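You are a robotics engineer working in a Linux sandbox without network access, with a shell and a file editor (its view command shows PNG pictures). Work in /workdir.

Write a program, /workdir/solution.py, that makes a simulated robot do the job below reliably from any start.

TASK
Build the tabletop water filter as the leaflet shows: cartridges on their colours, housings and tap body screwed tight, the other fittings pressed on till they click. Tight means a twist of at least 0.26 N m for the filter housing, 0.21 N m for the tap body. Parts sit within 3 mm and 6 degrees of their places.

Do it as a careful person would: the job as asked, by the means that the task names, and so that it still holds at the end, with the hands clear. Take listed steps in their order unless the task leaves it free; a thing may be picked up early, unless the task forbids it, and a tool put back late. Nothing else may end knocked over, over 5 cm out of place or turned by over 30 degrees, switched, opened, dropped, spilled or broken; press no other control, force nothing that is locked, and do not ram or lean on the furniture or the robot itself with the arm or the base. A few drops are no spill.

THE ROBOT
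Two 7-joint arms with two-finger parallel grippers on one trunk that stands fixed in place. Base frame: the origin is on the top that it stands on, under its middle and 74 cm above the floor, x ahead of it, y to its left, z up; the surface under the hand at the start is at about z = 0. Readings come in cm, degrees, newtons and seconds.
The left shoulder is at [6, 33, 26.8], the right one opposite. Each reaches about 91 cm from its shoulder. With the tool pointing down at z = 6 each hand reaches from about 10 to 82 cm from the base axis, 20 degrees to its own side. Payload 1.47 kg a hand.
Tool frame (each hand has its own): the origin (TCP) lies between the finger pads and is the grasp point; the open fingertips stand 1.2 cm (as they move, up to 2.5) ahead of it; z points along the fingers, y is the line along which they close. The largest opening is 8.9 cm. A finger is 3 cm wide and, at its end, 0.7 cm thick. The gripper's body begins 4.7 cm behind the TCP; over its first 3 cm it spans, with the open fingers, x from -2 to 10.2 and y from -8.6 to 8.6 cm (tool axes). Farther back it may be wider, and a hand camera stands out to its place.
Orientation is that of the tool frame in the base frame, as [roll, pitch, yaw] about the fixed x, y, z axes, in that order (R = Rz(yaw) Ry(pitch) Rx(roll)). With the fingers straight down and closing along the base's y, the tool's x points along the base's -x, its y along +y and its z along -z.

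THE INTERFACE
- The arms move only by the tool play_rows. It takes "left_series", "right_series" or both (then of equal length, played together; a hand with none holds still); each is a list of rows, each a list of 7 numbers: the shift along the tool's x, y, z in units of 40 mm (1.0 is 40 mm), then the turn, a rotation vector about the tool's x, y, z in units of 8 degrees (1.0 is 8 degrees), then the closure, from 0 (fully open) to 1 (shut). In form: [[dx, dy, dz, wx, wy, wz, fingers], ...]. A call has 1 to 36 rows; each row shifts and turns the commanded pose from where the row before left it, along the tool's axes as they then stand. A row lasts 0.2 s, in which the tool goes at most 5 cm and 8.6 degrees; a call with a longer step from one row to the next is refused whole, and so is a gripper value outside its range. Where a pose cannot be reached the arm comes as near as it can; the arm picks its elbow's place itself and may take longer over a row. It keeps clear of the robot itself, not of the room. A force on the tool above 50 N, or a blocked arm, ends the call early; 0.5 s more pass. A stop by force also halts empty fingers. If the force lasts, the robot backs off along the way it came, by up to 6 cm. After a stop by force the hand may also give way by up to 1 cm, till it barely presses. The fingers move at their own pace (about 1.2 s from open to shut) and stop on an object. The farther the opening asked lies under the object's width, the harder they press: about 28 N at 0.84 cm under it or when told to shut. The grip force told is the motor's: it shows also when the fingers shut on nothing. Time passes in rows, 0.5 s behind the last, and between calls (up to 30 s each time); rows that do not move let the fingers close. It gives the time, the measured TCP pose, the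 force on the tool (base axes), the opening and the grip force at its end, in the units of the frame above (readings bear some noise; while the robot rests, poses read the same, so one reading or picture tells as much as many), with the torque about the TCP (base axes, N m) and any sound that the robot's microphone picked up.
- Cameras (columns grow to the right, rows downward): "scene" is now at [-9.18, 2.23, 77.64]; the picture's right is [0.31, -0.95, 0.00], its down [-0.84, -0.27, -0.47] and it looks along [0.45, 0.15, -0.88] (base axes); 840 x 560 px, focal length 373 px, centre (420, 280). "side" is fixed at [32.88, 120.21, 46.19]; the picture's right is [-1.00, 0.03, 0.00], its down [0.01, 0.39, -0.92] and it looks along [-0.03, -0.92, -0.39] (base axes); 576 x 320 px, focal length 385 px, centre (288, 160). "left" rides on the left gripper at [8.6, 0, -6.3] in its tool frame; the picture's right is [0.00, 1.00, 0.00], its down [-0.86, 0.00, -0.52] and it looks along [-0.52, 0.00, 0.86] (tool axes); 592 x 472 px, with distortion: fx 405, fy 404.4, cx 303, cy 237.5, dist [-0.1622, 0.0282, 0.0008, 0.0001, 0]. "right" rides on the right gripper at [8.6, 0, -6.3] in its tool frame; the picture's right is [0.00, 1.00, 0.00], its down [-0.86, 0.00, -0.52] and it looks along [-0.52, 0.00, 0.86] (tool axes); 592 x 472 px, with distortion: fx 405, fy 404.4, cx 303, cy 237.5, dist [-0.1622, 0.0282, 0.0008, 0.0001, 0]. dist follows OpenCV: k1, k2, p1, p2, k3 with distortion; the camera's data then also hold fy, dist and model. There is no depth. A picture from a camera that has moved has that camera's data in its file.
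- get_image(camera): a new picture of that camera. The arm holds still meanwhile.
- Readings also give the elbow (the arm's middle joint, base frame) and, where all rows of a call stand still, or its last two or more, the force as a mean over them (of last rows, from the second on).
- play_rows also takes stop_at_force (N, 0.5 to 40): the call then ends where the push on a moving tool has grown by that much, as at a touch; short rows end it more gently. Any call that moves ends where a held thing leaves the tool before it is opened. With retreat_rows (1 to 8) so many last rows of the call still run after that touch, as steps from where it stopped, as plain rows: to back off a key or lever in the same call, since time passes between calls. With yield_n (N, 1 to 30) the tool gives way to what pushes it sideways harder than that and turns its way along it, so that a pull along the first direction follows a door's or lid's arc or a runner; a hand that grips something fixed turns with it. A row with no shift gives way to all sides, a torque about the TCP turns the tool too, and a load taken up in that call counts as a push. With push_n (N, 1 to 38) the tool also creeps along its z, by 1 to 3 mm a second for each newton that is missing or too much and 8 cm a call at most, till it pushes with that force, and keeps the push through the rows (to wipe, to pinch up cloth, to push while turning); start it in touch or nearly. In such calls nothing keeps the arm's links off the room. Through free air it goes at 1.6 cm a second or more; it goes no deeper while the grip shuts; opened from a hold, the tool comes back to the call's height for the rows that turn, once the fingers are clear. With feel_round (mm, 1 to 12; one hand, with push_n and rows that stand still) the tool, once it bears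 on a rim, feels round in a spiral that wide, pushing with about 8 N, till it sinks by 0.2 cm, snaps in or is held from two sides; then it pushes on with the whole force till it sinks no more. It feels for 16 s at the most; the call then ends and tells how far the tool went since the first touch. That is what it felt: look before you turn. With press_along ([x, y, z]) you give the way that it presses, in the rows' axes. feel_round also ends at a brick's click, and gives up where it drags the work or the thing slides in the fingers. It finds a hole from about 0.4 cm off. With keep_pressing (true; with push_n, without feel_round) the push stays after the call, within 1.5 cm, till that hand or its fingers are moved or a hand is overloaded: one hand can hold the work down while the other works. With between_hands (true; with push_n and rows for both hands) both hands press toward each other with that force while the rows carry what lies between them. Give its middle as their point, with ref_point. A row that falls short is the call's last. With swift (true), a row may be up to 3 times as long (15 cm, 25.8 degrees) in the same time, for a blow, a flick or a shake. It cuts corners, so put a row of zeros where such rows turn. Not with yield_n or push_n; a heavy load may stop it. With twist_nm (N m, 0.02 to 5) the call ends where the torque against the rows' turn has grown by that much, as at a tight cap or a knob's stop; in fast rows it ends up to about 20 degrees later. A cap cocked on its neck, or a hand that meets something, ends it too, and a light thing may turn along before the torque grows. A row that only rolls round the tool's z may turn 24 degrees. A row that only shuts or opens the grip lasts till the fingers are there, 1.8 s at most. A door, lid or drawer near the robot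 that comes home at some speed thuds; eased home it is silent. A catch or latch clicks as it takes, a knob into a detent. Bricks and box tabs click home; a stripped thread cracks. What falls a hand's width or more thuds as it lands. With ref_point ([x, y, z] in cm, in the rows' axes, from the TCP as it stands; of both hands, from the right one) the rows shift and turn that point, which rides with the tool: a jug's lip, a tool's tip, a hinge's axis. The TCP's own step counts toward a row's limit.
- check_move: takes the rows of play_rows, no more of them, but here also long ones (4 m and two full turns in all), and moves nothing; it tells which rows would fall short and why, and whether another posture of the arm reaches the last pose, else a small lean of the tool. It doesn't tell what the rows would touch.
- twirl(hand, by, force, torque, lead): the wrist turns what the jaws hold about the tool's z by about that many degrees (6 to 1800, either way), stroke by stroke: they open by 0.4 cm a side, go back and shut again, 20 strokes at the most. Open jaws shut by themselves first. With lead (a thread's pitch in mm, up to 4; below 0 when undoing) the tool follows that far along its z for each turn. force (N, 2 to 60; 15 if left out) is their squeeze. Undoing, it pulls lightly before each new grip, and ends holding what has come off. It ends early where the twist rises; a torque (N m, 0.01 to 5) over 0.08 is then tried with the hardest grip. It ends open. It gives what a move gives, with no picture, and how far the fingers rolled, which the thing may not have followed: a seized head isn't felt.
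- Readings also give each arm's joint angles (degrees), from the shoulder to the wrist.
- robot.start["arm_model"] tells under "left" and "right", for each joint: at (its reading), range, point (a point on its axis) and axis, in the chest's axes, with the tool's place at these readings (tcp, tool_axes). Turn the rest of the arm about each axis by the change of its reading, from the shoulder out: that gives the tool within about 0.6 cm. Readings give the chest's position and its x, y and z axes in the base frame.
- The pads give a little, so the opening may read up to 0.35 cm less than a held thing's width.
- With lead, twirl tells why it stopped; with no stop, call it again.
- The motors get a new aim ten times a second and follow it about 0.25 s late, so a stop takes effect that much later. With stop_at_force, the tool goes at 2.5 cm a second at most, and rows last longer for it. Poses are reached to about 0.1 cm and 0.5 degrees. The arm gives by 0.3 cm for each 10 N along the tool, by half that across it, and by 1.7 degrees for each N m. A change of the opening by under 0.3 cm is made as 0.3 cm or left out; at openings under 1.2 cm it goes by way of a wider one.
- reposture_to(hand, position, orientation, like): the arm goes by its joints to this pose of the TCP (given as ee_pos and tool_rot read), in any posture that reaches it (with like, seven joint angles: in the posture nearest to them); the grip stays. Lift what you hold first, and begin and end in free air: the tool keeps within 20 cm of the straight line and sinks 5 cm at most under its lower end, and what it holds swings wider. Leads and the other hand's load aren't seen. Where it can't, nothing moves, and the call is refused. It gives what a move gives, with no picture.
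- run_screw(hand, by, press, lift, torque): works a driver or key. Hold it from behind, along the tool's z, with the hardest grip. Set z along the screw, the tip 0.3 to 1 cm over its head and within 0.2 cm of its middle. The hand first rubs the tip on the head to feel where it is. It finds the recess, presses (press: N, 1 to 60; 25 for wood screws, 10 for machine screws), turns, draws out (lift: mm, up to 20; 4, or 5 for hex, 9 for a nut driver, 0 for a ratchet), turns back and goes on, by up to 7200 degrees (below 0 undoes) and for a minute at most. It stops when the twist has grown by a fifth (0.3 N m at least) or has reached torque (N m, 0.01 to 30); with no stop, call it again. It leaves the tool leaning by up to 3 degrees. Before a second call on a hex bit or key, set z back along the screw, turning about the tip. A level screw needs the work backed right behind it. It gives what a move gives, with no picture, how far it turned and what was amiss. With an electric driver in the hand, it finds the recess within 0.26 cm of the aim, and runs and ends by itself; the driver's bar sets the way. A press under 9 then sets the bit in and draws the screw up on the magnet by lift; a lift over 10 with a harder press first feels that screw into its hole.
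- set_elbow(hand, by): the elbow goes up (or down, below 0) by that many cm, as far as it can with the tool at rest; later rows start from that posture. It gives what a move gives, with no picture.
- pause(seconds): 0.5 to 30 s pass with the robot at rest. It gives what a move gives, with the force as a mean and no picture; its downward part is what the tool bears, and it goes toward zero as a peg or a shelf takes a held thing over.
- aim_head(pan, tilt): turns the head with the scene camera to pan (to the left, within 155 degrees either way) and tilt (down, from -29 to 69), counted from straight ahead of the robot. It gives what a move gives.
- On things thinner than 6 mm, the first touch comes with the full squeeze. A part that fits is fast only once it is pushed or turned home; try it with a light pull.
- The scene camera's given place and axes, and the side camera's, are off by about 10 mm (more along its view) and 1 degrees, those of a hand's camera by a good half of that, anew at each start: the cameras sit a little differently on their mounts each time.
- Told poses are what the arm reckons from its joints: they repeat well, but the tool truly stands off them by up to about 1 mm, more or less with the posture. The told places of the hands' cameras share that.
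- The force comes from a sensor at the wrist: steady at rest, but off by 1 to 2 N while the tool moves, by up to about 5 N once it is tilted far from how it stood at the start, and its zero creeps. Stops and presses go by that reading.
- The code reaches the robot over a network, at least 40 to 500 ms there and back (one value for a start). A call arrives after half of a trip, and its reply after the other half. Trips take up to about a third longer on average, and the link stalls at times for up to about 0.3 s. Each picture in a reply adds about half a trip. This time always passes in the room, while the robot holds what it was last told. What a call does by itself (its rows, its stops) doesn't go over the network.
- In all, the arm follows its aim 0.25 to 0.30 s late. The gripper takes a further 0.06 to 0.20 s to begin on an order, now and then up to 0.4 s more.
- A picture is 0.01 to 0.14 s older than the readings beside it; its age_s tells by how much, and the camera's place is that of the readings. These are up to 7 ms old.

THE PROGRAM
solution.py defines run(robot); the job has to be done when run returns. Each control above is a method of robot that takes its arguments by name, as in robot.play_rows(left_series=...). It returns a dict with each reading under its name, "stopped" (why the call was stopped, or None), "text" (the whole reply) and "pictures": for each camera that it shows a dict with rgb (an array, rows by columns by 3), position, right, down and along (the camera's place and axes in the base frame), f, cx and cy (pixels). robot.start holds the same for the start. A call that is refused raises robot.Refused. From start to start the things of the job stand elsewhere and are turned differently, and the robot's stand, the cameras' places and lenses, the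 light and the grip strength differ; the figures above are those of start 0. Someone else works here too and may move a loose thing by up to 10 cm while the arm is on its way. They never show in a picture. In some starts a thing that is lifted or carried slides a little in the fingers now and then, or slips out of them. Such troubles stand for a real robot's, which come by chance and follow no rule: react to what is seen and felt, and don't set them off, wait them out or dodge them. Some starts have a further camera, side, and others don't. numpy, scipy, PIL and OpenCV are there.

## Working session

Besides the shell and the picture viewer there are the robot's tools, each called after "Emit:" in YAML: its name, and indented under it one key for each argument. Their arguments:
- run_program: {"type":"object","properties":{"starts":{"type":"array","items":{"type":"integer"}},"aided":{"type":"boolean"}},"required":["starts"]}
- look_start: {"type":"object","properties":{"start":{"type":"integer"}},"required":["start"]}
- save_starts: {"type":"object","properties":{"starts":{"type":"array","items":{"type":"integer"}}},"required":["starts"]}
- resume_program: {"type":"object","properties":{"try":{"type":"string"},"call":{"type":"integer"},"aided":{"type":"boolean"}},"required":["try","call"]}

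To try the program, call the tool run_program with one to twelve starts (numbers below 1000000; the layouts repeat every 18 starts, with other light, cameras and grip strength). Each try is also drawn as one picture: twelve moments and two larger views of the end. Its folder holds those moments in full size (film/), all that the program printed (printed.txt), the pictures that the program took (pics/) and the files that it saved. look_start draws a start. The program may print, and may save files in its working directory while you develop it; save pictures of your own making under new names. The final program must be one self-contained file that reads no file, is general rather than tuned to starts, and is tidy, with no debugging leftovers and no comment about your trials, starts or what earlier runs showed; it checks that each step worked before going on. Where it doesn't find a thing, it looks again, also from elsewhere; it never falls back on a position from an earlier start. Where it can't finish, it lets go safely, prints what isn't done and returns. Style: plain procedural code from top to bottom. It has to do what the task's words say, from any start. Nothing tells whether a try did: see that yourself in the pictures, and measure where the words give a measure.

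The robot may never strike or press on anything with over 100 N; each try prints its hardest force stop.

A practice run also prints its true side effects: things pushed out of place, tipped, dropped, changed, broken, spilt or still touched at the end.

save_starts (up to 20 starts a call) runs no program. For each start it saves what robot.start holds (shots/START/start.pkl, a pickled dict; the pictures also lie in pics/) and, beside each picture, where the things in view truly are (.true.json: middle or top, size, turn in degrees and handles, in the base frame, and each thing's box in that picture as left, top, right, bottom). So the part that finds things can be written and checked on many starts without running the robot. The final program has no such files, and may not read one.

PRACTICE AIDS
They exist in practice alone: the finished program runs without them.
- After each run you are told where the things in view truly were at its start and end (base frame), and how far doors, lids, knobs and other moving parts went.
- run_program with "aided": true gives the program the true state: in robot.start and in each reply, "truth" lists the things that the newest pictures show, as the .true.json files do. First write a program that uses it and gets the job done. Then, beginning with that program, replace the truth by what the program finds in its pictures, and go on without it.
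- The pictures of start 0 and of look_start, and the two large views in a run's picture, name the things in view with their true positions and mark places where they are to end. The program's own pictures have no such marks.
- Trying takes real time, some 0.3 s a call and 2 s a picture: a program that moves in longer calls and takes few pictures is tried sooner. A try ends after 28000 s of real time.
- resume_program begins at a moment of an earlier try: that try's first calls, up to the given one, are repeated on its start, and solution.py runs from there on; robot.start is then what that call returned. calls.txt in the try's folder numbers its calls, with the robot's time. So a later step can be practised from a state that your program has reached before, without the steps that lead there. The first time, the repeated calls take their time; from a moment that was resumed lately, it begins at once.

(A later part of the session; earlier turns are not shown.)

```bash
cd /workdir; cat src/80_handle.py src/90_job.py
```

```text
# ---------------------------------------------------------------- taking a thing

GIVE = np.array([[0.025, 0, 0.016], [0, 0.011, 0], [0.016, 0, 0.05]])  # of the tool in cm per N: outward, across, up


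def set_grip(hand, width):
    S[hand]["grip"] = width
    command("play_rows", **{hand + "_series": rows_through(np.eye(4), [np.eye(4)], width)})


def rise(hand, height):
    play(hand, line(tool(hand), raised(tool(hand), height)))


def lower(hand, aim, newtons, slow=1.0, slant=UP):
    """Goes over the aim and down to it, slowly on the last stretch, till a touch; returns how far it stays above it."""
    height = max(tool(hand)[2, 3] - aim[2, 3], 0)
    over, near = raised(aim, height, slant), raised(aim, min(slow, height), slant)
    stopped = play(hand, line(tool(hand), over) + line(over, near, 0.5) + line(near, aim, 0.2), stop_at_force=newtons)
    if "blocked" in (stopped or ""):
        check_free(hand, stopped)
    return tool(hand)[2, 3] - aim[2, 3]


def give(hand, force):
    """The shift that takes this force off a tool that bears on something."""
    outward = turn(UP, bearing(tool(hand)[:3, 3] - S[hand]["points"][1]))[:3, :3]
    return outward @ GIVE @ outward.T @ force


def ease(hand):
    """Takes a push off the tool."""
    for _ in range(3):
        if felt(hand)[2] > 1.5:
            play(hand, [shift(*give(hand, felt(hand)[:3] - 0.3 * UP)) @ tool(hand)])
            note("eased", felt(hand))


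def holds_it(way):
    return max(way["width"] - (0.75 if way["width"] < 1 else 0.45), 0.1) < opening(way["hand"]) < way["width"] + 0.35


def take(thing, way, leeway):
    """Looks at a thing from just above it, and grips it if the fingers get down to within the leeway."""
    hand, kind, grasp, others = way["hand"], thing["kind"], way["grasp"], others_than(thing)
    make_room(hand)
    S["busy"], S[hand]["grip"] = hand, way["width"] + 2 * way["gap"]
    hover, views = hover_pose(kind, thing["pose"], way), []
    travel(hand, hover)
    if kind == "spout" and upright(thing["pose"]):  # from the grip its arch is seen edge-on
        views = look_aside(hand, hover[:3, 3])
        travel(hand, hover)
    if abs(opening(hand) - S[hand]["grip"]) > 0.35:
        set_grip(hand, S[hand]["grip"])
    views.append(look(hand))
    level, tipped = (best_variant(kind, thing["pose"], views, others, (20, 10, 5, 3), 0.3, slack) for slack in (0.3, 4))
    quality, pose = tipped if tipped[0] > 1.15 * level[0] else level
    pose = settle(kind, at_rest(kind, pose, 0.17 if kind in DROPPED else 0.45), views, others, (3, 2), 0.03, 0.3)[0]
    note("see", kind, quality, inverse(thing["pose"]) @ pose, len(views), view=views[0], pose=pose)
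    if quality < FAIR - 0.05 * min(S["searches"], 2):
        S["doubts"].append((kind, thing["pose"]))
        raise Lost("it is not where it was")
    change, thing["pose"] = inverse(thing["pose"]) @ pose, pose
    S["room"] = map_room(others)
    blocked = all(crowding(raised(pose @ grasp, less), way["width"], way["gap"] - less, S["room"], own_map(kind, pose))
                  is None for less in (0, 0.15))
    if blocked or np.linalg.norm(change[:3, 3]) > 2 or np.linalg.norm(turn_vector(change)) > 15:
        raise Moved("the %s lies differently" % kind)
    beyond = 0.25 if kind == "ring" else 0
    tare(hand)
    short = lower(hand, raised(pose @ grasp, -beyond), 6, 0.6, way["slant"]) - beyond
    note("down", kind, short, inverse(pose @ grasp) @ tool(hand), S["reading"]["stopped"])
    if short > leeway:
        raise Trouble("the fingers met something beside the %s" % kind)
    ease(hand)
    held = inverse(grasp) @ inverse(pose) @ raised(pose, -short, way["slant"])
    set_grip(hand, 0)
    note("grip", kind, opening(hand), S["reading"][hand + "_gripper_force"])
    if not holds_it(way):
        raise Trouble("the fingers did not get the %s" % kind)
    hold(hand, kind, held)


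def hold(hand, kind, held):
    """Keeps the pose of a thing in the tool's frame."""
    S[hand]["held"], S[hand]["load"] = held, carry(held, SHAPES[kind]["points"][::3])


def find_in_hand(view, kind, way):
    """Finds how the thing sits in the fingers; returns whether it has slid."""
    hand, form, sights = way["hand"], SHAPES.get("held " + kind, SHAPES[kind]), [(view, open_part(view))]
    pads, pose = tool(hand) @ shift(0, 0, fingertip(way["width"]) - 1), tool(hand) @ S[hand]["held"]
    firm, loose = [0.12, 0.05, 0.05, 0.4, 0.6, 2], [0.3, 0.05, 0.3, 0.7, 4, 3]
    if kind == "ring":
        firm, loose = [0.25, 0.25, 0.08, 3, 3, 3], [0.3, 0.25, 0.3, 4, 4, 3]

    def merit(result):
        """A fit counts for less the farther it is swung, and if it is lifted: things slide down, hardly ever up."""
        moved = result[0] @ inverse(pose)
        lifted = kind != "ring" and (moved @ pads - pads)[2, 3] > 0.3
        return result[1] / (1 + abs(turn_vector(moved) @ pads[:3, 1]) / 80) / (1.75 if lifted else 1)

    best, quality, _ = refine(sights, form, pose, pads, firm, (12, 7, 4, 2, 2))
    downs = [-UP, pads[:3, 2]][:1 + (lean(pads) > 20)]
    slides = [shift(*down * far) @ pads @ turn((0, 1, 0), angle) @ inverse(pads)
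              for down in downs for far in (0, 0.5, 1, 1.5) for angle in (0, -8, 8, -16, 16)]
    rough = max((refine(sights, form, slid @ pose, pads, loose, (12, 5)) for slid in slides), key=merit)
    other = refine(sights, form, rough[0], pads, loose, (4, 2, 2))
    note("held", kind, quality, inverse(pads) @ best @ inverse(pose) @ pads, "|", merit(other), inverse(pads) @ other[0] @ inverse(pose) @ pads, view=view, pose=other[0] if merit(other) > 1.15 * quality + 0.02 else best)
    if merit(other) > 1.15 * quality + 0.02:
        best = other[0]
    hold(hand, kind, inverse(tool(hand)) @ best)
    change = inverse(pose) @ best
    return np.linalg.norm(change[:3, 3]) > 0.5 or np.linalg.norm(turn_vector(change)) > 5


def find_base(view, way):
    """Fits the base anew, and moves the way's goal and all that is mounted with it; returns whether it has shifted."""
    base, form, axes = S["base"]["pose"], SHAPES["base"], shift(*way["goal"][:3, 3])
    sights = [(view, open_part(view, hiders(view, "base", base, S["things"])))]
    pose, quality, _ = refine(sights, form, base, axes, [0.3, 0.3, 0.1, 0.05, 0.05, 1], (10, 5, 3, 2))
    shown = pick(sights[0][1], project(view, before(view, base), outline(view, form, before(view, base))[0])).sum()
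    for doubt, offsets in ((0.4, [(0, 0)]), (0.25, product((-8, -4, 0, 4, 8), repeat=2))):
        if quality < doubt and shown > 40:
            wide = max((refine(sights, form, shift(x, y, 0) @ base, axes, [2, 2, 0.1, 0.05, 0.05, 6], (50, 30, 16, 8, 4, 2))
                        for x, y in offsets), key=lambda fit: fit[1])
            pose, quality = wide[:2] if wide[1] > max(1.3 * quality, 0.38) else (pose, quality)
    change, goal = pose @ inverse(base), way["goal"]
    note("base", "base", quality, shown, inverse(goal) @ change @ goal, view=view if quality < 0.45 else None, pose=pose)
    way["goal"], S["base"]["pose"] = change @ goal, pose
    for thing in S["things"]:
        if thing.get("mounted"):
            thing["pose"] = change @ thing["pose"]
    return np.linalg.norm((way["goal"] - goal)[:3, 3]) > 0.6


# ---------------------------------------------------------------- putting it down

PRESSED = ("mineral cartridge", "flow knob", "gauge", "orange elbow", "red elbow", "spout")
FLIMSY = ("ring", "tap washer", "drip well", "drip grid")  # a push would tip these in the fingers
TRIALS = ((0, 0), (-0.17, 0), (0.17, 0), (-0.08, 0.15), (0.08, -0.15), (0.08, 0.15), (-0.08, -0.15), (-0.34, 0), (0.34, 0))


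def aim_of(kind, way):
    """The tool's pose for letting the thing go."""
    way["grasp"] = inverse(S[way["hand"]]["held"])
    return release_pose(kind, way["goal"], way) @ way["grasp"]


def bring(thing, way, height):
    """Carries the thing to that height over its goal, and there sees where exactly both are."""
    hand, kind = way["hand"], thing["kind"]
    for _ in range(3):
        travel(hand, raised(aim_of(kind, way), height))
        if not sight(thing, way):
            return
        if crowding(raised(aim_of(kind, way), 0.5), way["width"], 0.3, S["room"], EMPTY["near"]) is None:
            raise Trouble("the %s has slid in the fingers" % kind)


def sight(thing, way):
    """Takes a picture of the held thing over its goal; returns whether either has shifted."""
    hand = way["hand"]
    if opening(hand) < way["width"] / 8:
        raise Lost("it has slipped out of the fingers")
    view = look(hand)
    slid = find_in_hand(view, thing["kind"], way)
    thing["pose"] = tool(hand) @ S[hand]["held"]
    if way["final"] and find_base(view, way):
        S["room"] = map_room(others_than(thing))
        return True
    return slid


def let_go(thing, way):
    hand = way["hand"]
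    thing["pose"] = at_rest(thing["kind"], tool(hand) @ S[hand]["held"])
    S[hand]["load"] = None
    if not S[hand]["grip"]:
        set_grip(hand, max(opening(hand), way["width"]) + 0.6)
    if thing["kind"] == "spout" and upright(thing["pose"]):  # a finger may stand under its arch
        play(hand, line(tool(hand), tool(hand) @ shift(0, 0, -4), 1), stop_at_force=8)
    rise(hand, 7)


def comes_free(hand):
    """Lifts the held thing with a light pull; returns whether it came. If it did not, the pull is taken off."""
    ease(hand)
    start = tool(hand)
    if not play(hand, line(start, raised(start, 1.2), 0.15), stop_at_force=10):
        return True
    play(hand, [start] * 2)
    return False


def set_down(thing, way, leeway=0.5):
    """Leaves the thing at a free spot. If it touches early, the spot is not free or it has slid down in the fingers."""
    hand, kind = way["hand"], thing["kind"]
    bring(thing, way, 2.5)
    short = lower(hand, raised(aim_of(kind, way), -0.7), 4, 1.3) - 0.7
    note("set", kind, short)
    if short > leeway:
        raise Trouble("the spot for the %s is not free" % kind)
    hold(hand, kind, inverse(tool(hand)) @ raised(tool(hand), -short) @ S[hand]["held"])
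    let_go(thing, way)


def clicked():
    return "snap" in S["heard"] or "click" in S["heard"]


def push(hand, forces, floor=-np.inf):
    """Pushes straight down with one force after the other, till a click or the floor is reached; then lets up."""
    start, sent = tool(hand), np.zeros(3)
    for newtons in forces:
        lacking = felt(hand)[:3] - newtons * UP
        if clicked() or tool(hand)[2, 3] < floor:
            break
        if lacking[2] < -1.5:
            step = give(hand, lacking)
            play(hand, [shift(*step) @ tool(hand)] * 2)
            sent += step
            note("push", newtons, felt(hand)[:3], (tool(hand) - start)[:3, 3], S["heard"])
    play(hand, [shift(*((tool(hand) - start)[:3, 3] - sent)) @ tool(hand)])


def gives_way(hand):
    """Pushes harder and harder; returns whether the held fitting clicks, or at least sinks."""
    height = tool(hand)[2, 3]
    push(hand, (11, 17, 17, 22, 22, 26, 26, 30), height - 2)
    return clicked() or tool(hand)[2, 3] < height - 0.3


def insert(thing, way):
    """Brings the thing onto its seat, and pushes a fitting on; where it catches, tries round about."""
    hand, kind = way["hand"], thing["kind"]
    entry, beyond = ENTRY[kind], 0 if kind in DROPPED else 0.7 if kind in PRESSED else 0.3
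    limit = entry + 0.35 if kind in SCREWED else np.clip(entry - 0.5, 0.3, 0.75)
    bring(thing, way, hover_height(kind, way))
    tare(hand)
    if kind == "housing" and (lower(hand, raised(aim_of(kind, way), entry + 2), 5, 0) > 0.5 or sight(thing, way)):
        raise Trouble("the housing does not go over its cartridge")
    aim = aim_of(kind, way)
    for offset in TRIALS:
        offset = turn(UP, bearing(aim[:3, 0]))[:3, :3] @ (*offset, -beyond)
        short = lower(hand, shift(*offset) @ aim, 3.5, entry + beyond + 0.3) - beyond
        note("touch", kind, short, turn(UP, -bearing(aim[:3, 0]))[:2, :2] @ (tool(hand)[:2, 3] - aim[:2, 3]), felt(hand), S["heard"])
        if short > entry + 0.9:
            break
        for forces in ((6,), (11,) * 4) if kind not in FLIMSY else ((2.5,),):
            if short > limit and not clicked():
                push(hand, forces, aim[2, 3] + limit - 0.1)
                short = lower(hand, raised(tool(hand), aim[2, 3] - beyond - tool(hand)[2, 3]), 3.5, 3) - beyond
                note("felt", kind, short, turn(UP, -bearing(aim[:3, 0]))[:2, :2] @ (tool(hand)[:2, 3] - aim[:2, 3]), S["heard"])
        if kind not in PRESSED and short < limit:
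            return
        if kind in PRESSED and (clicked() or short < 0.95 and gives_way(hand) or short < 0.3 and kind != "spout"):
            return
        rise(hand, entry + 0.4 - short)
    raise Trouble("the %s does not go onto its seat" % kind)


def free_turn(hand, pose, width, sense):
    """How far the upright tool can turn from the pose, to the left (1) or to the right (-1), up to 280 degrees."""
    angles, others = joints(hand), rest_of_robot(hand)
    angles[6] += roll_sense(hand) * turn_vector(inverse(tool(hand)) @ pose)[2]
    for angle in range(10, 281, 10):
        angles[6] -= roll_sense(hand) * sense * 10
        if (abs(angles[6]) > ROLL_LIMIT - 8 or not is_clear(hand, angles, hand_points(width), others, S["room"])
                or crowding(pose @ turn(UP, -sense * angle), width, 0.45, S["room"], EMPTY["near"]) is None):
            return angle - 10
    return 280


def roll_rows(degrees, pace, width):
    """Rows that roll the tool about its own axis."""
    count = int(abs(degrees) / pace) + 1
    return rows_through(np.eye(4), [turn(UP, degrees * (k + 1) / count) for k in range(count)], width)


def tighten(hand, twist):
    """Turns on in small steps; returns whether the thing then bears the twist with some to spare."""
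    start = tool(hand)
    while felt(hand)[5] < 1.4 * twist and turn_vector(inverse(start) @ tool(hand))[2] < 15:
        step = np.clip(5 * (1.7 * twist - felt(hand)[5]), 0.8, 2)
        check_free(hand, play(hand, [tool(hand) @ turn(UP, step)] * 2))
        note("twist", felt(hand)[5], bearing(tool(hand)[:3, 0]), S["heard"])
    return felt(hand)[5] > 1.1 * twist


def stroke(hand, kind, width, height, axis, pace):
    """Turns the held thing as far as there is room, pressing lightly; returns the angle, and whether the twist rose."""
    start, guard = tool(hand), {"push_n": 5, "twist_nm": 1.3 * SCREWED[kind]}
    span = max(free_turn(hand, pointing_down((*start[:2, 3], height), bearing(start[:3, 0])), width, -1), 20)
    if axis is None:
        stopped = command("play_rows", **{hand + "_series": roll_rows(span, pace, 0)}, **guard)["stopped"]
    else:
        angles = np.linspace(0, span, int(span / 8.4) + 2)[1:]
        stopped = play(hand, [about(axis, -angle) @ start for angle in angles], **guard)
    return (bearing(start[:3, 0]) - bearing(tool(hand)[:3, 0]) + 20) % 360 - 20, stopped or felt(hand)[5] > SCREWED[kind]


def grip_anew(hand, width, height, axis):
    """Opens, rolls back and grips again: upright on the axis if that is given, or else giving way to a side force."""
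    aside = give(hand, felt(hand)[:3] * (0.5, 0.5, 0))
    set_grip(hand, width + 0.9)
    pose = shift(*aside[:2], height - tool(hand)[2, 3]) @ tool(hand)
    pose = pose if axis is None else pointing_down((*axis[:2], height), bearing(pose[:3, 0]))
    rows = rows_through(tool(hand), line(tool(hand), pose), width + 0.9)
    rows += roll_rows(-free_turn(hand, pose, width, 1), 23.9, width + 0.9) + roll_rows(0, 1, width + 0.9)
    S[hand]["grip"] = 0
    command("play_rows", **{hand + "_series": rows + roll_rows(0, 1, 0)})


def screw(thing, way):
    """Screws the thing on, stroke by stroke, watching that it sinks; once it is tight, opens and rolls back."""
    hand, kind, width = way["hand"], thing["kind"], way["width"]
    axis, height = (tool(hand) @ S[hand]["held"])[:3, 3], way["goal"][2, 3] + way["tips"] + fingertip(width) + 0.1
    turned, sunk, first_roll, above = 0, 0, joints(hand)[6], axis[2] - way["goal"][2, 3]
    while turned < min(400 + 4000 * sunk, 2200):
        start = tool(hand)
        angle, stiff = stroke(hand, kind, width, height, axis, 23.9 if turned < 470 else 8.4)
        turned, sunk = turned + max(angle, 20), sunk + start[2, 3] - tool(hand)[2, 3]
        note("stroke", kind, angle, turned, sunk, (tool(hand) - start)[:3, 3], felt(hand), bool(stiff))
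        if stiff and tighten(hand, SCREWED[kind]):
            if sunk < min(0.3, above - 0.3):
                raise Trouble("the %s has jammed on its thread" % kind)
            set_grip(hand, width + 0.9)
            rows = roll_rows((first_roll - joints(hand)[6]) * roll_sense(hand), 23.9, width + 0.9)
            return check_free(hand, command("play_rows", **{hand + "_series": rows})["stopped"])
        grip_anew(hand, width, height, axis)
        axis = None
    raise Trouble("the %s does not come tight" % kind)


def touch(kind, way):
    """Sets the shut fingertips on a thing; returns the hand."""
    if not way:
        raise Trouble("no fingertip gets at the %s" % kind)
    hand, aim = way["hand"], way["aim"]
    S["busy"], S[hand]["grip"] = hand, 0
    make_room(hand)
    travel(hand, raised(aim, 2.5, way["slant"]))
    set_grip(hand, 0)
    tare(hand)
    lower(hand, raised(aim, -0.4), 4, 1.8, way["slant"])
    note("bear", kind, hand, tool(hand)[2, 3] - aim[2, 3], lean(aim), felt(hand))
    return hand


def press_home(thing, way):
    """Presses on the top of a fitting with the fingertips, harder than a grip can."""
    top = way["goal"][:3, 3] + SHAPES[thing["kind"]]["points"][:, 2].max() * UP
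    hand = way["hand"] = touch(thing["kind"], way_to_touch(thing["kind"], [top], S["room"]))
    push(hand, (12, 22, 30, 36), top[2] - 1.5)
    rise(hand, 7)


def wipe_down(thing, way):
    """Wipes outward the side on which a ring has caught on its socket, so that it drops."""
    high_side = heading(bearing(-thing["pose"][:3, 2]))
    spot = way["goal"][:3, 3] + 2.5 * high_side + 1.5 * UP
    hand = way["hand"] = touch("ring", way_to_touch("ring", [spot], S["room"]))
    play(hand, [raised(tool(hand), -0.4)] * 2)
    note("wipe", felt(hand))
    play(hand, [shift(*(0.45 * high_side)) @ tool(hand)] * 3)
    rise(hand, 7)


def drag(thing):
    """Drags a thing that no hand can take toward more room, with the fingertips on its top."""
    kind, way = thing["kind"], way_to_drag(thing)
    if not way and not doubts(kind, thing["pose"]):
        S["doubts"].append((kind, thing["pose"]))
        raise Lost("no hand gets at what was taken for it")
    hand = touch(kind, way)
    if felt(hand)[2] < 1 and not S["reading"]["stopped"]:
        lower(hand, raised(tool(hand), -0.4), 3)
    pressing = raised(tool(hand), -0.25)
    play(hand, [pressing] + line(pressing, shift(*way["step"]) @ pressing, 0.4), stop_at_force=12)
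    note("dragged", kind, way["step"], felt(hand), S["reading"]["stopped"])
    rise(hand, 7)
    raise Lost("it has been dragged")


def seen_on_seat(views, kind, goal, others):
    """The pose in which pictures show a thing that was left on its seat: home, too high, or caught on one side."""
    form, height = SHAPES.get("seated " + kind, SHAPES[kind]), ENTRY[kind] or 1.25
    socket = [(SHAPES["socket"], goal)] if kind == "ring" else []
    sights = [(view, open_part(view, hiders(view, kind, goal, others) + socket)) for view in views]
    guesses = [goal, raised(goal, 0.6)] + [
        goal @ shift(*(0.15 * heading(side) + height / 2 * UP)) @ turn(heading(side - 90), 10.5 * height)
        for side in range(0, 360, 45) if kind in FLIMSY]
    fits = [refine(sights, form, guess, guess, [0.15, 0.15, 0.3, 2, 2, 8], (10, 6, 4, 2, 2)) for guess in guesses]
    return max(fits, key=lambda fit: fit[1] * (1.1 if fit is fits[0] else 1))[:2]


def in_place(thing, way):
    """Whether pictures show the thing in its place; keeps where it is seen."""
    kind, views = thing["kind"], [look(way["hand"])]
    thing["pose"] = way["goal"]
    find_base(views[0], way)
    if kind in FLIMSY + ("spout",):  # from one side alone, a tilt may pass for a shift
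        S["room"] = map_room(S["things"])
        views += look_aside(way["hand"], way["goal"][:3, 3])
    thing["pose"], quality = seen_on_seat(views, kind, way["goal"], others_than(thing))
    off = inverse(way["goal"]) @ thing["pose"]
    note("after", kind, quality, off, "true", true_rel(_TN.get(kind, kind), way["goal"]), view=views[-1], pose=thing["pose"])
    if kind == "spout" and quality < FAIR:
        raise Lost("it is not on the tap")
    return (quality > 0.2 and np.linalg.norm(off[:2, 3]) < 0.35 and off[2, 3] < max(0.35, 0.7 * ENTRY[kind])
            and np.linalg.norm(turn_vector(off)[:2]) < 4.5)


def fit(thing, way, caught):
    """Puts the held thing in its place, unless its thread has caught there, and makes sure that it is home."""
    hand, kind, S["heard"] = way["hand"], thing["kind"], ""
    if not caught:
        insert(thing, way)
    if kind in PRESSED and not clicked():
        gives_way(hand)
    if kind in SCREWED:
        screw(thing, way)
    let_go(thing, way)
    if kind in PRESSED and kind != "spout" and not clicked():
        press_home(thing, way)
    seated = in_place(thing, way)
    for _ in range(4):
        if kind == "ring" and not seated:
            wipe_down(thing, way)
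            seated = in_place(thing, way)
    if not (clicked() if kind in PRESSED else seated or kind in SCREWED):
        raise Trouble("the %s does not sit right" % kind)
    thing.update(pose=way["goal"], mounted=True)

# ---------------------------------------------------------------- the job

def on_deck(at, height=0.0):
    return shift(*at, DECK + height)


STEPS = ([("ring", on_deck(at)) for at in SOCKETS.values()]
         + [(colour + " cartridge", on_deck(at)) for colour, at in SOCKETS.items()]
         + [("housing", on_deck(at, 0.45)) for at in SOCKETS.values()]
         + [("tap washer", on_deck(STUD)), ("drip well", on_deck(WELL_FRAME)), ("mineral cartridge", on_deck(STUBS["pink"])),
            ("drip grid", on_deck(WELL_FRAME, 0.35)), ("tap body", on_deck(STUD, 0.6)),
            ("flow knob", on_deck(STUBS["blue"])), ("orange elbow", on_deck(STUBS["orange"])),
            ("red elbow", on_deck(STUBS["red"])), ("gauge", on_deck(STUBS["grey"])), ("spout", on_deck(STUD, 5.6))])


def loose(kind):
    return [thing for thing in S["things"] if thing["kind"] == kind and not thing.get("mounted")]


def neighbours(things):
    """The other loose things that lie close to one of these, the nearest first."""
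    apart = [(np.linalg.norm((middle(SHAPES[thing["kind"]], thing["pose"]) - middle(SHAPES[kind], other["pose"]))[:2]),
              other) for thing in things for kind in COUNTS for other in loose(kind) if other is not thing]
    return [other for distance, other in sorted(apart, key=lambda pair: pair[0]) if distance < 12]


def choose(kind, goal, banned):
    """A loose thing of the kind and its next move, if need be after a new search; or a neighbour's; or no move."""
    for anew in (False, True):
        if anew:
            doubtful = loose(kind)
            S["things"] = [thing for thing in S["things"] if not any(thing is other for other in doubtful)]
            seek(kind, middle(SHAPES[kind], doubtful[0]["pose"]) if doubtful else None)
        astray = [thing for thing in loose(kind) if np.linalg.norm((thing["pose"] - goal)[:2, 3]) < 4]
        candidates = astray or sorted(loose(kind), key=lambda thing: not upright(thing["pose"]))
        for bans, thing in product((banned, [])[:1 + bool(banned)], candidates):
            way = plan(thing, goal, bans)
            if way:
                return thing, way
    for thing in neighbours(loose(kind)):
        way = plan(thing, S["base"]["pose"] @ dict(STEPS)[thing["kind"]], banned, (1, 2))
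        if way:
            return thing, way
    if not loose(kind):
        raise Trouble("no %s was found" % kind)
    return loose(kind)[0], None


def leave_fast(thing, way):
    """Lets go of a thing that sits fast; a fitting that does so in its place is home."""
    let_go(thing, way)
    place = S["base"]["pose"] @ dict(STEPS)[thing["kind"]]
    if thing["kind"] in PRESSED and np.linalg.norm((thing["pose"] - place)[:3, 3]) < 0.7:
        thing.update(pose=place, mounted=True)


def free_hand(thing, way):
    """Leaves the hand empty and clear, with what it held standing at a free spot."""
    hand, kind = way["hand"], thing["kind"]
    if S[hand]["load"] is None:
        if opening(hand) < way["width"] + 0.4:
            set_grip(hand, way["width"] + 2 * way["gap"])
        return rise(hand, np.clip(lacking_height(tool(hand), tool_points(hand), map_room(S["things"]), 0), 0, 12))
    if way["final"] and not comes_free(hand):
        return leave_fast(thing, way)
    rise(hand, 10 if kind == "housing" and way["final"] else 3)
    way["grasp"], rest = inverse(S[hand]["held"]), way["goal"]
    rest = shift(*-middle(SHAPES[kind], rest)[:2], -lowest(kind, rest)) @ rest
    for S["margin"] in MARGINS[:2]:
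        asides = islice(ways_aside(kind, rest, way, hand, tool(hand)[:3, 3] * (1, 1, 0), S["room"]), 0, 20, 2)
        for aside in sorted(asides, key=lambda other: np.linalg.norm((other["goal"] - way["goal"])[:2, 3]) < 4):
            with suppress(Trouble):
                return set_down(thing, aside, 2.3)
    raise Trouble("there is no free spot for it")


def move(thing, way, banned):
    """Makes one move of a thing. If that fails, the hand is freed and the hold is not tried again."""
    places = [(way["hand"], thing["pose"] @ way["grasp"])]
    try:
        take(thing, way, 0.15 if thing["kind"] in DROPPED and len(banned) < 3 else 0.4)
        places.append((way["hand"], way["goal"] @ way["grasp"]))
        caught = DECK in supports(thing["kind"], thing["pose"][:3, 3]) and not comes_free(way["hand"])
        if caught and not (way["final"] and thing["kind"] in SCREWED):
            banned += places
            leave_fast(thing, way)
        elif way["final"]:
            fit(thing, way, caught)
        else:
            set_down(thing, way)
    except Trouble as trouble:
        note("TROUBLE", trouble, said())
        print("Trying anew, because %s." % trouble)
        banned += places
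        free_hand(thing, way)


def mount(kind, place):
    """Puts a thing of the kind in its place on the base, by way of free spots where it has to be gripped anew."""
    banned, S["searches"] = [], 0
    for _ in range(12):
        thing, way = choose(kind, S["base"]["pose"] @ place, banned)
        S["room"] = map_room(S["things"])
        note("PLAN", thing["kind"], way["hand"], way["final"], lean(thing["pose"] @ way["grasp"]), lean(way["goal"] @ way["grasp"]), way["width"], way["gap"], thing["pose"][:3, 3]) if way else note("NO PLAN", thing["kind"], thing["pose"])
        try:
            if way:
                move(thing, way, banned)
            else:
                drag(thing)
        except Moved:
            note("MOVED", kind)
            continue
        except Lost as trouble:
            note("LOST", trouble, said())
            print("Looking for the %s, because %s." % (thing["kind"], trouble))
            hand = S["busy"]
            last = thing["pose"] if S[hand]["load"] is None else tool(hand) @ S[hand]["held"]
            S["things"], S[hand]["load"] = others_than(thing), None
            seek(thing["kind"], middle(SHAPES[thing["kind"]], last))
        if thing.get("mounted"):
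            return
    raise Trouble("it did not go on in many tries")


def withdraw():
    """Sets down whatever is still held, and takes both arms out of the way."""
    for hand in sorted(HANDS, key=lambda hand: hand != S["busy"]):
        with suppress(Trouble, Lost, Halt):
            if S[hand]["load"] is not None:
                lower(hand, raised(tool(hand), -tool(hand)[2, 3]), 4, 0)
                S[hand]["load"] = None
                set_grip(hand, opening(hand) + 0.8)
                rise(hand, 10)
            S["room"] = map_room(S["things"])
            park(hand)


def run(robot):
    S.clear()
    S.update(robot=robot, reading=robot.start, views=[], fine={}, things=[], doubts=[], heard="", busy=None, bumps=0)
    learn_arms(robot.start)
    steps = list(STEPS)
    try:
        survey()
        while steps:
            mount(*steps[0])
            steps.pop(0)
    except (Trouble, Lost, Halt) as trouble:
        print("Stopped, because %s. Not done: %s." % (trouble, ", ".join(kind for kind, _ in steps)))
    withdraw()
```

```bash
cd /workdir; cat fv.py; cat runs/025_start400/printed.txt | tail -12; tail -30 runs/025_start400/calls.txt | cut -c1-220; ls runs/025_start400
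```

```text
# loads the pictures of a run of the final build
from dv import *
import json,glob,os
def fviews(run,st):
    s0=pickle.load(open('/workdir/shots/%d/start.pkl'%(st%18),'rb'))
    S.clear(); S.update(reading=dict(s0),views=[],fine={},things=[],doubts=[],heard='',busy=None,bumps=0); learn_arms(s0); V=[]
    for f in sorted(glob.glob('/workdir/runs/%03d_start%d/pics/*.png'%(run,st)),key=lambda f:int(os.path.basename(f).split('_')[0])):
        n,h=os.path.basename(f)[:-4].split('_')
        if h not in HANDS or n=='000': continue
        p=json.load(open(f[:-4]+'.json')); p['rgb']=cv2.imread(f)[...,::-1].copy()
        v=make_view(h,p); v['read']=v['told'].copy(); v['n']=int(n); v['opening']=8.89; V.append(v)
    return V
def fsurvey(V):
    it=iter(V)
    def visit(hand,pose):
        v=next(it); assert v['hand']==hand,(v['n'],hand); S['views']=S['views'][-19:]+[v]; return [v]
    old=core.visit,core.park; core.visit=visit; core.park=lambda h:None; core.note=lambda *a,**k:None
    try: survey()
    finally: core.visit,core.park=old
def things():
    for t in S['things']: print('  %-18s'%t['kind'],middle(SHAPES[t['kind']],t['pose']),'tilt %.0f'%np.degrees(np.arccos(np.clip(t['pose'][2,2],-1,1))))
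def restore(st,n,base=None,run=23):
    V=fviews(run,st); S.update(pickle.load(open('/workdir/s%d.pkl'%st,'rb'))); core.note=lambda *a,**k:None
    if base is not None: S['base']['pose']=placed(base[0],base[1],0,base[2])
    for kind,place in STEPS[:n]:
        L=loose(kind)
        if L: L[0].update(pose=S['base']['pose']@place,mounted=True)
        else: S['things'].append({'kind':kind,'pose':S['base']['pose']@place,'mounted':True})
    S['searches']=0; S['busy']='left'; S['room']=map_room(S['things'])
    return {v['n']:v for v in V}
def drop(kind):
    L=loose(kind); S['things']=[t for t in S['things'] if not any(t is o for o in L)]; S['room']=map_room(S['things'])
def tilt(p): return np.degrees(np.arccos(np.clip(p[2,2],-1,1)))
def sw(w): return None if not w else (w['hand'],'final' if w.get('final') else 'aside','gap',w['gap'],'cost %.1f'%w['cost'],'margin',S['margin'],'park',S['park'],'goal',w['goal'][:3,3] if 'goal' in w else None)
Looking for the housing, because it has slipped out of the fingers.
Looking for the housing, because it has slipped out of the fingers.
Looking for the housing, because it has slipped out of the fingers.
Looking for the housing, because it is not where it was.
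Stopped, because there is no free way for the left hand. Not done: housing, tap washer, drip well, mineral cartridge, drip grid, tap body, flow knob, orange elbow, red elbow, gauge, spout.
220 554.2 s play_rows
221 556.1 s play_rows
222 561.4 s play_rows
223 565.0 s play_rows
224 566.2 s play_rows
225 567.6 s play_rows
226 568.9 s play_rows
227 570.1 s play_rows
228 570.4 s get_image
229 602.4 s reposture_to
230 606.2 s play_rows
231 606.5 s get_image
232 608.6 s play_rows
233 610.7 s play_rows
234 612.6 s play_rows
235 615.1 s reposture_to
236 618.3 s reposture_to
237 621.6 s reposture_to
238 624.9 s reposture_to
239 625.2 s get_image
240 658.8 s play_rows
241 661.6 s play_rows
242 663.8 s play_rows
243 665.7 s play_rows
244 667.6 s play_rows
245 669.6 s play_rows
246 671.8 s play_rows
247 673.8 s play_rows
248 676.6 s reposture_to
249 679.4 s reposture_to
calls.txt
film
film.png
pics
printed.txt
solution.py
```

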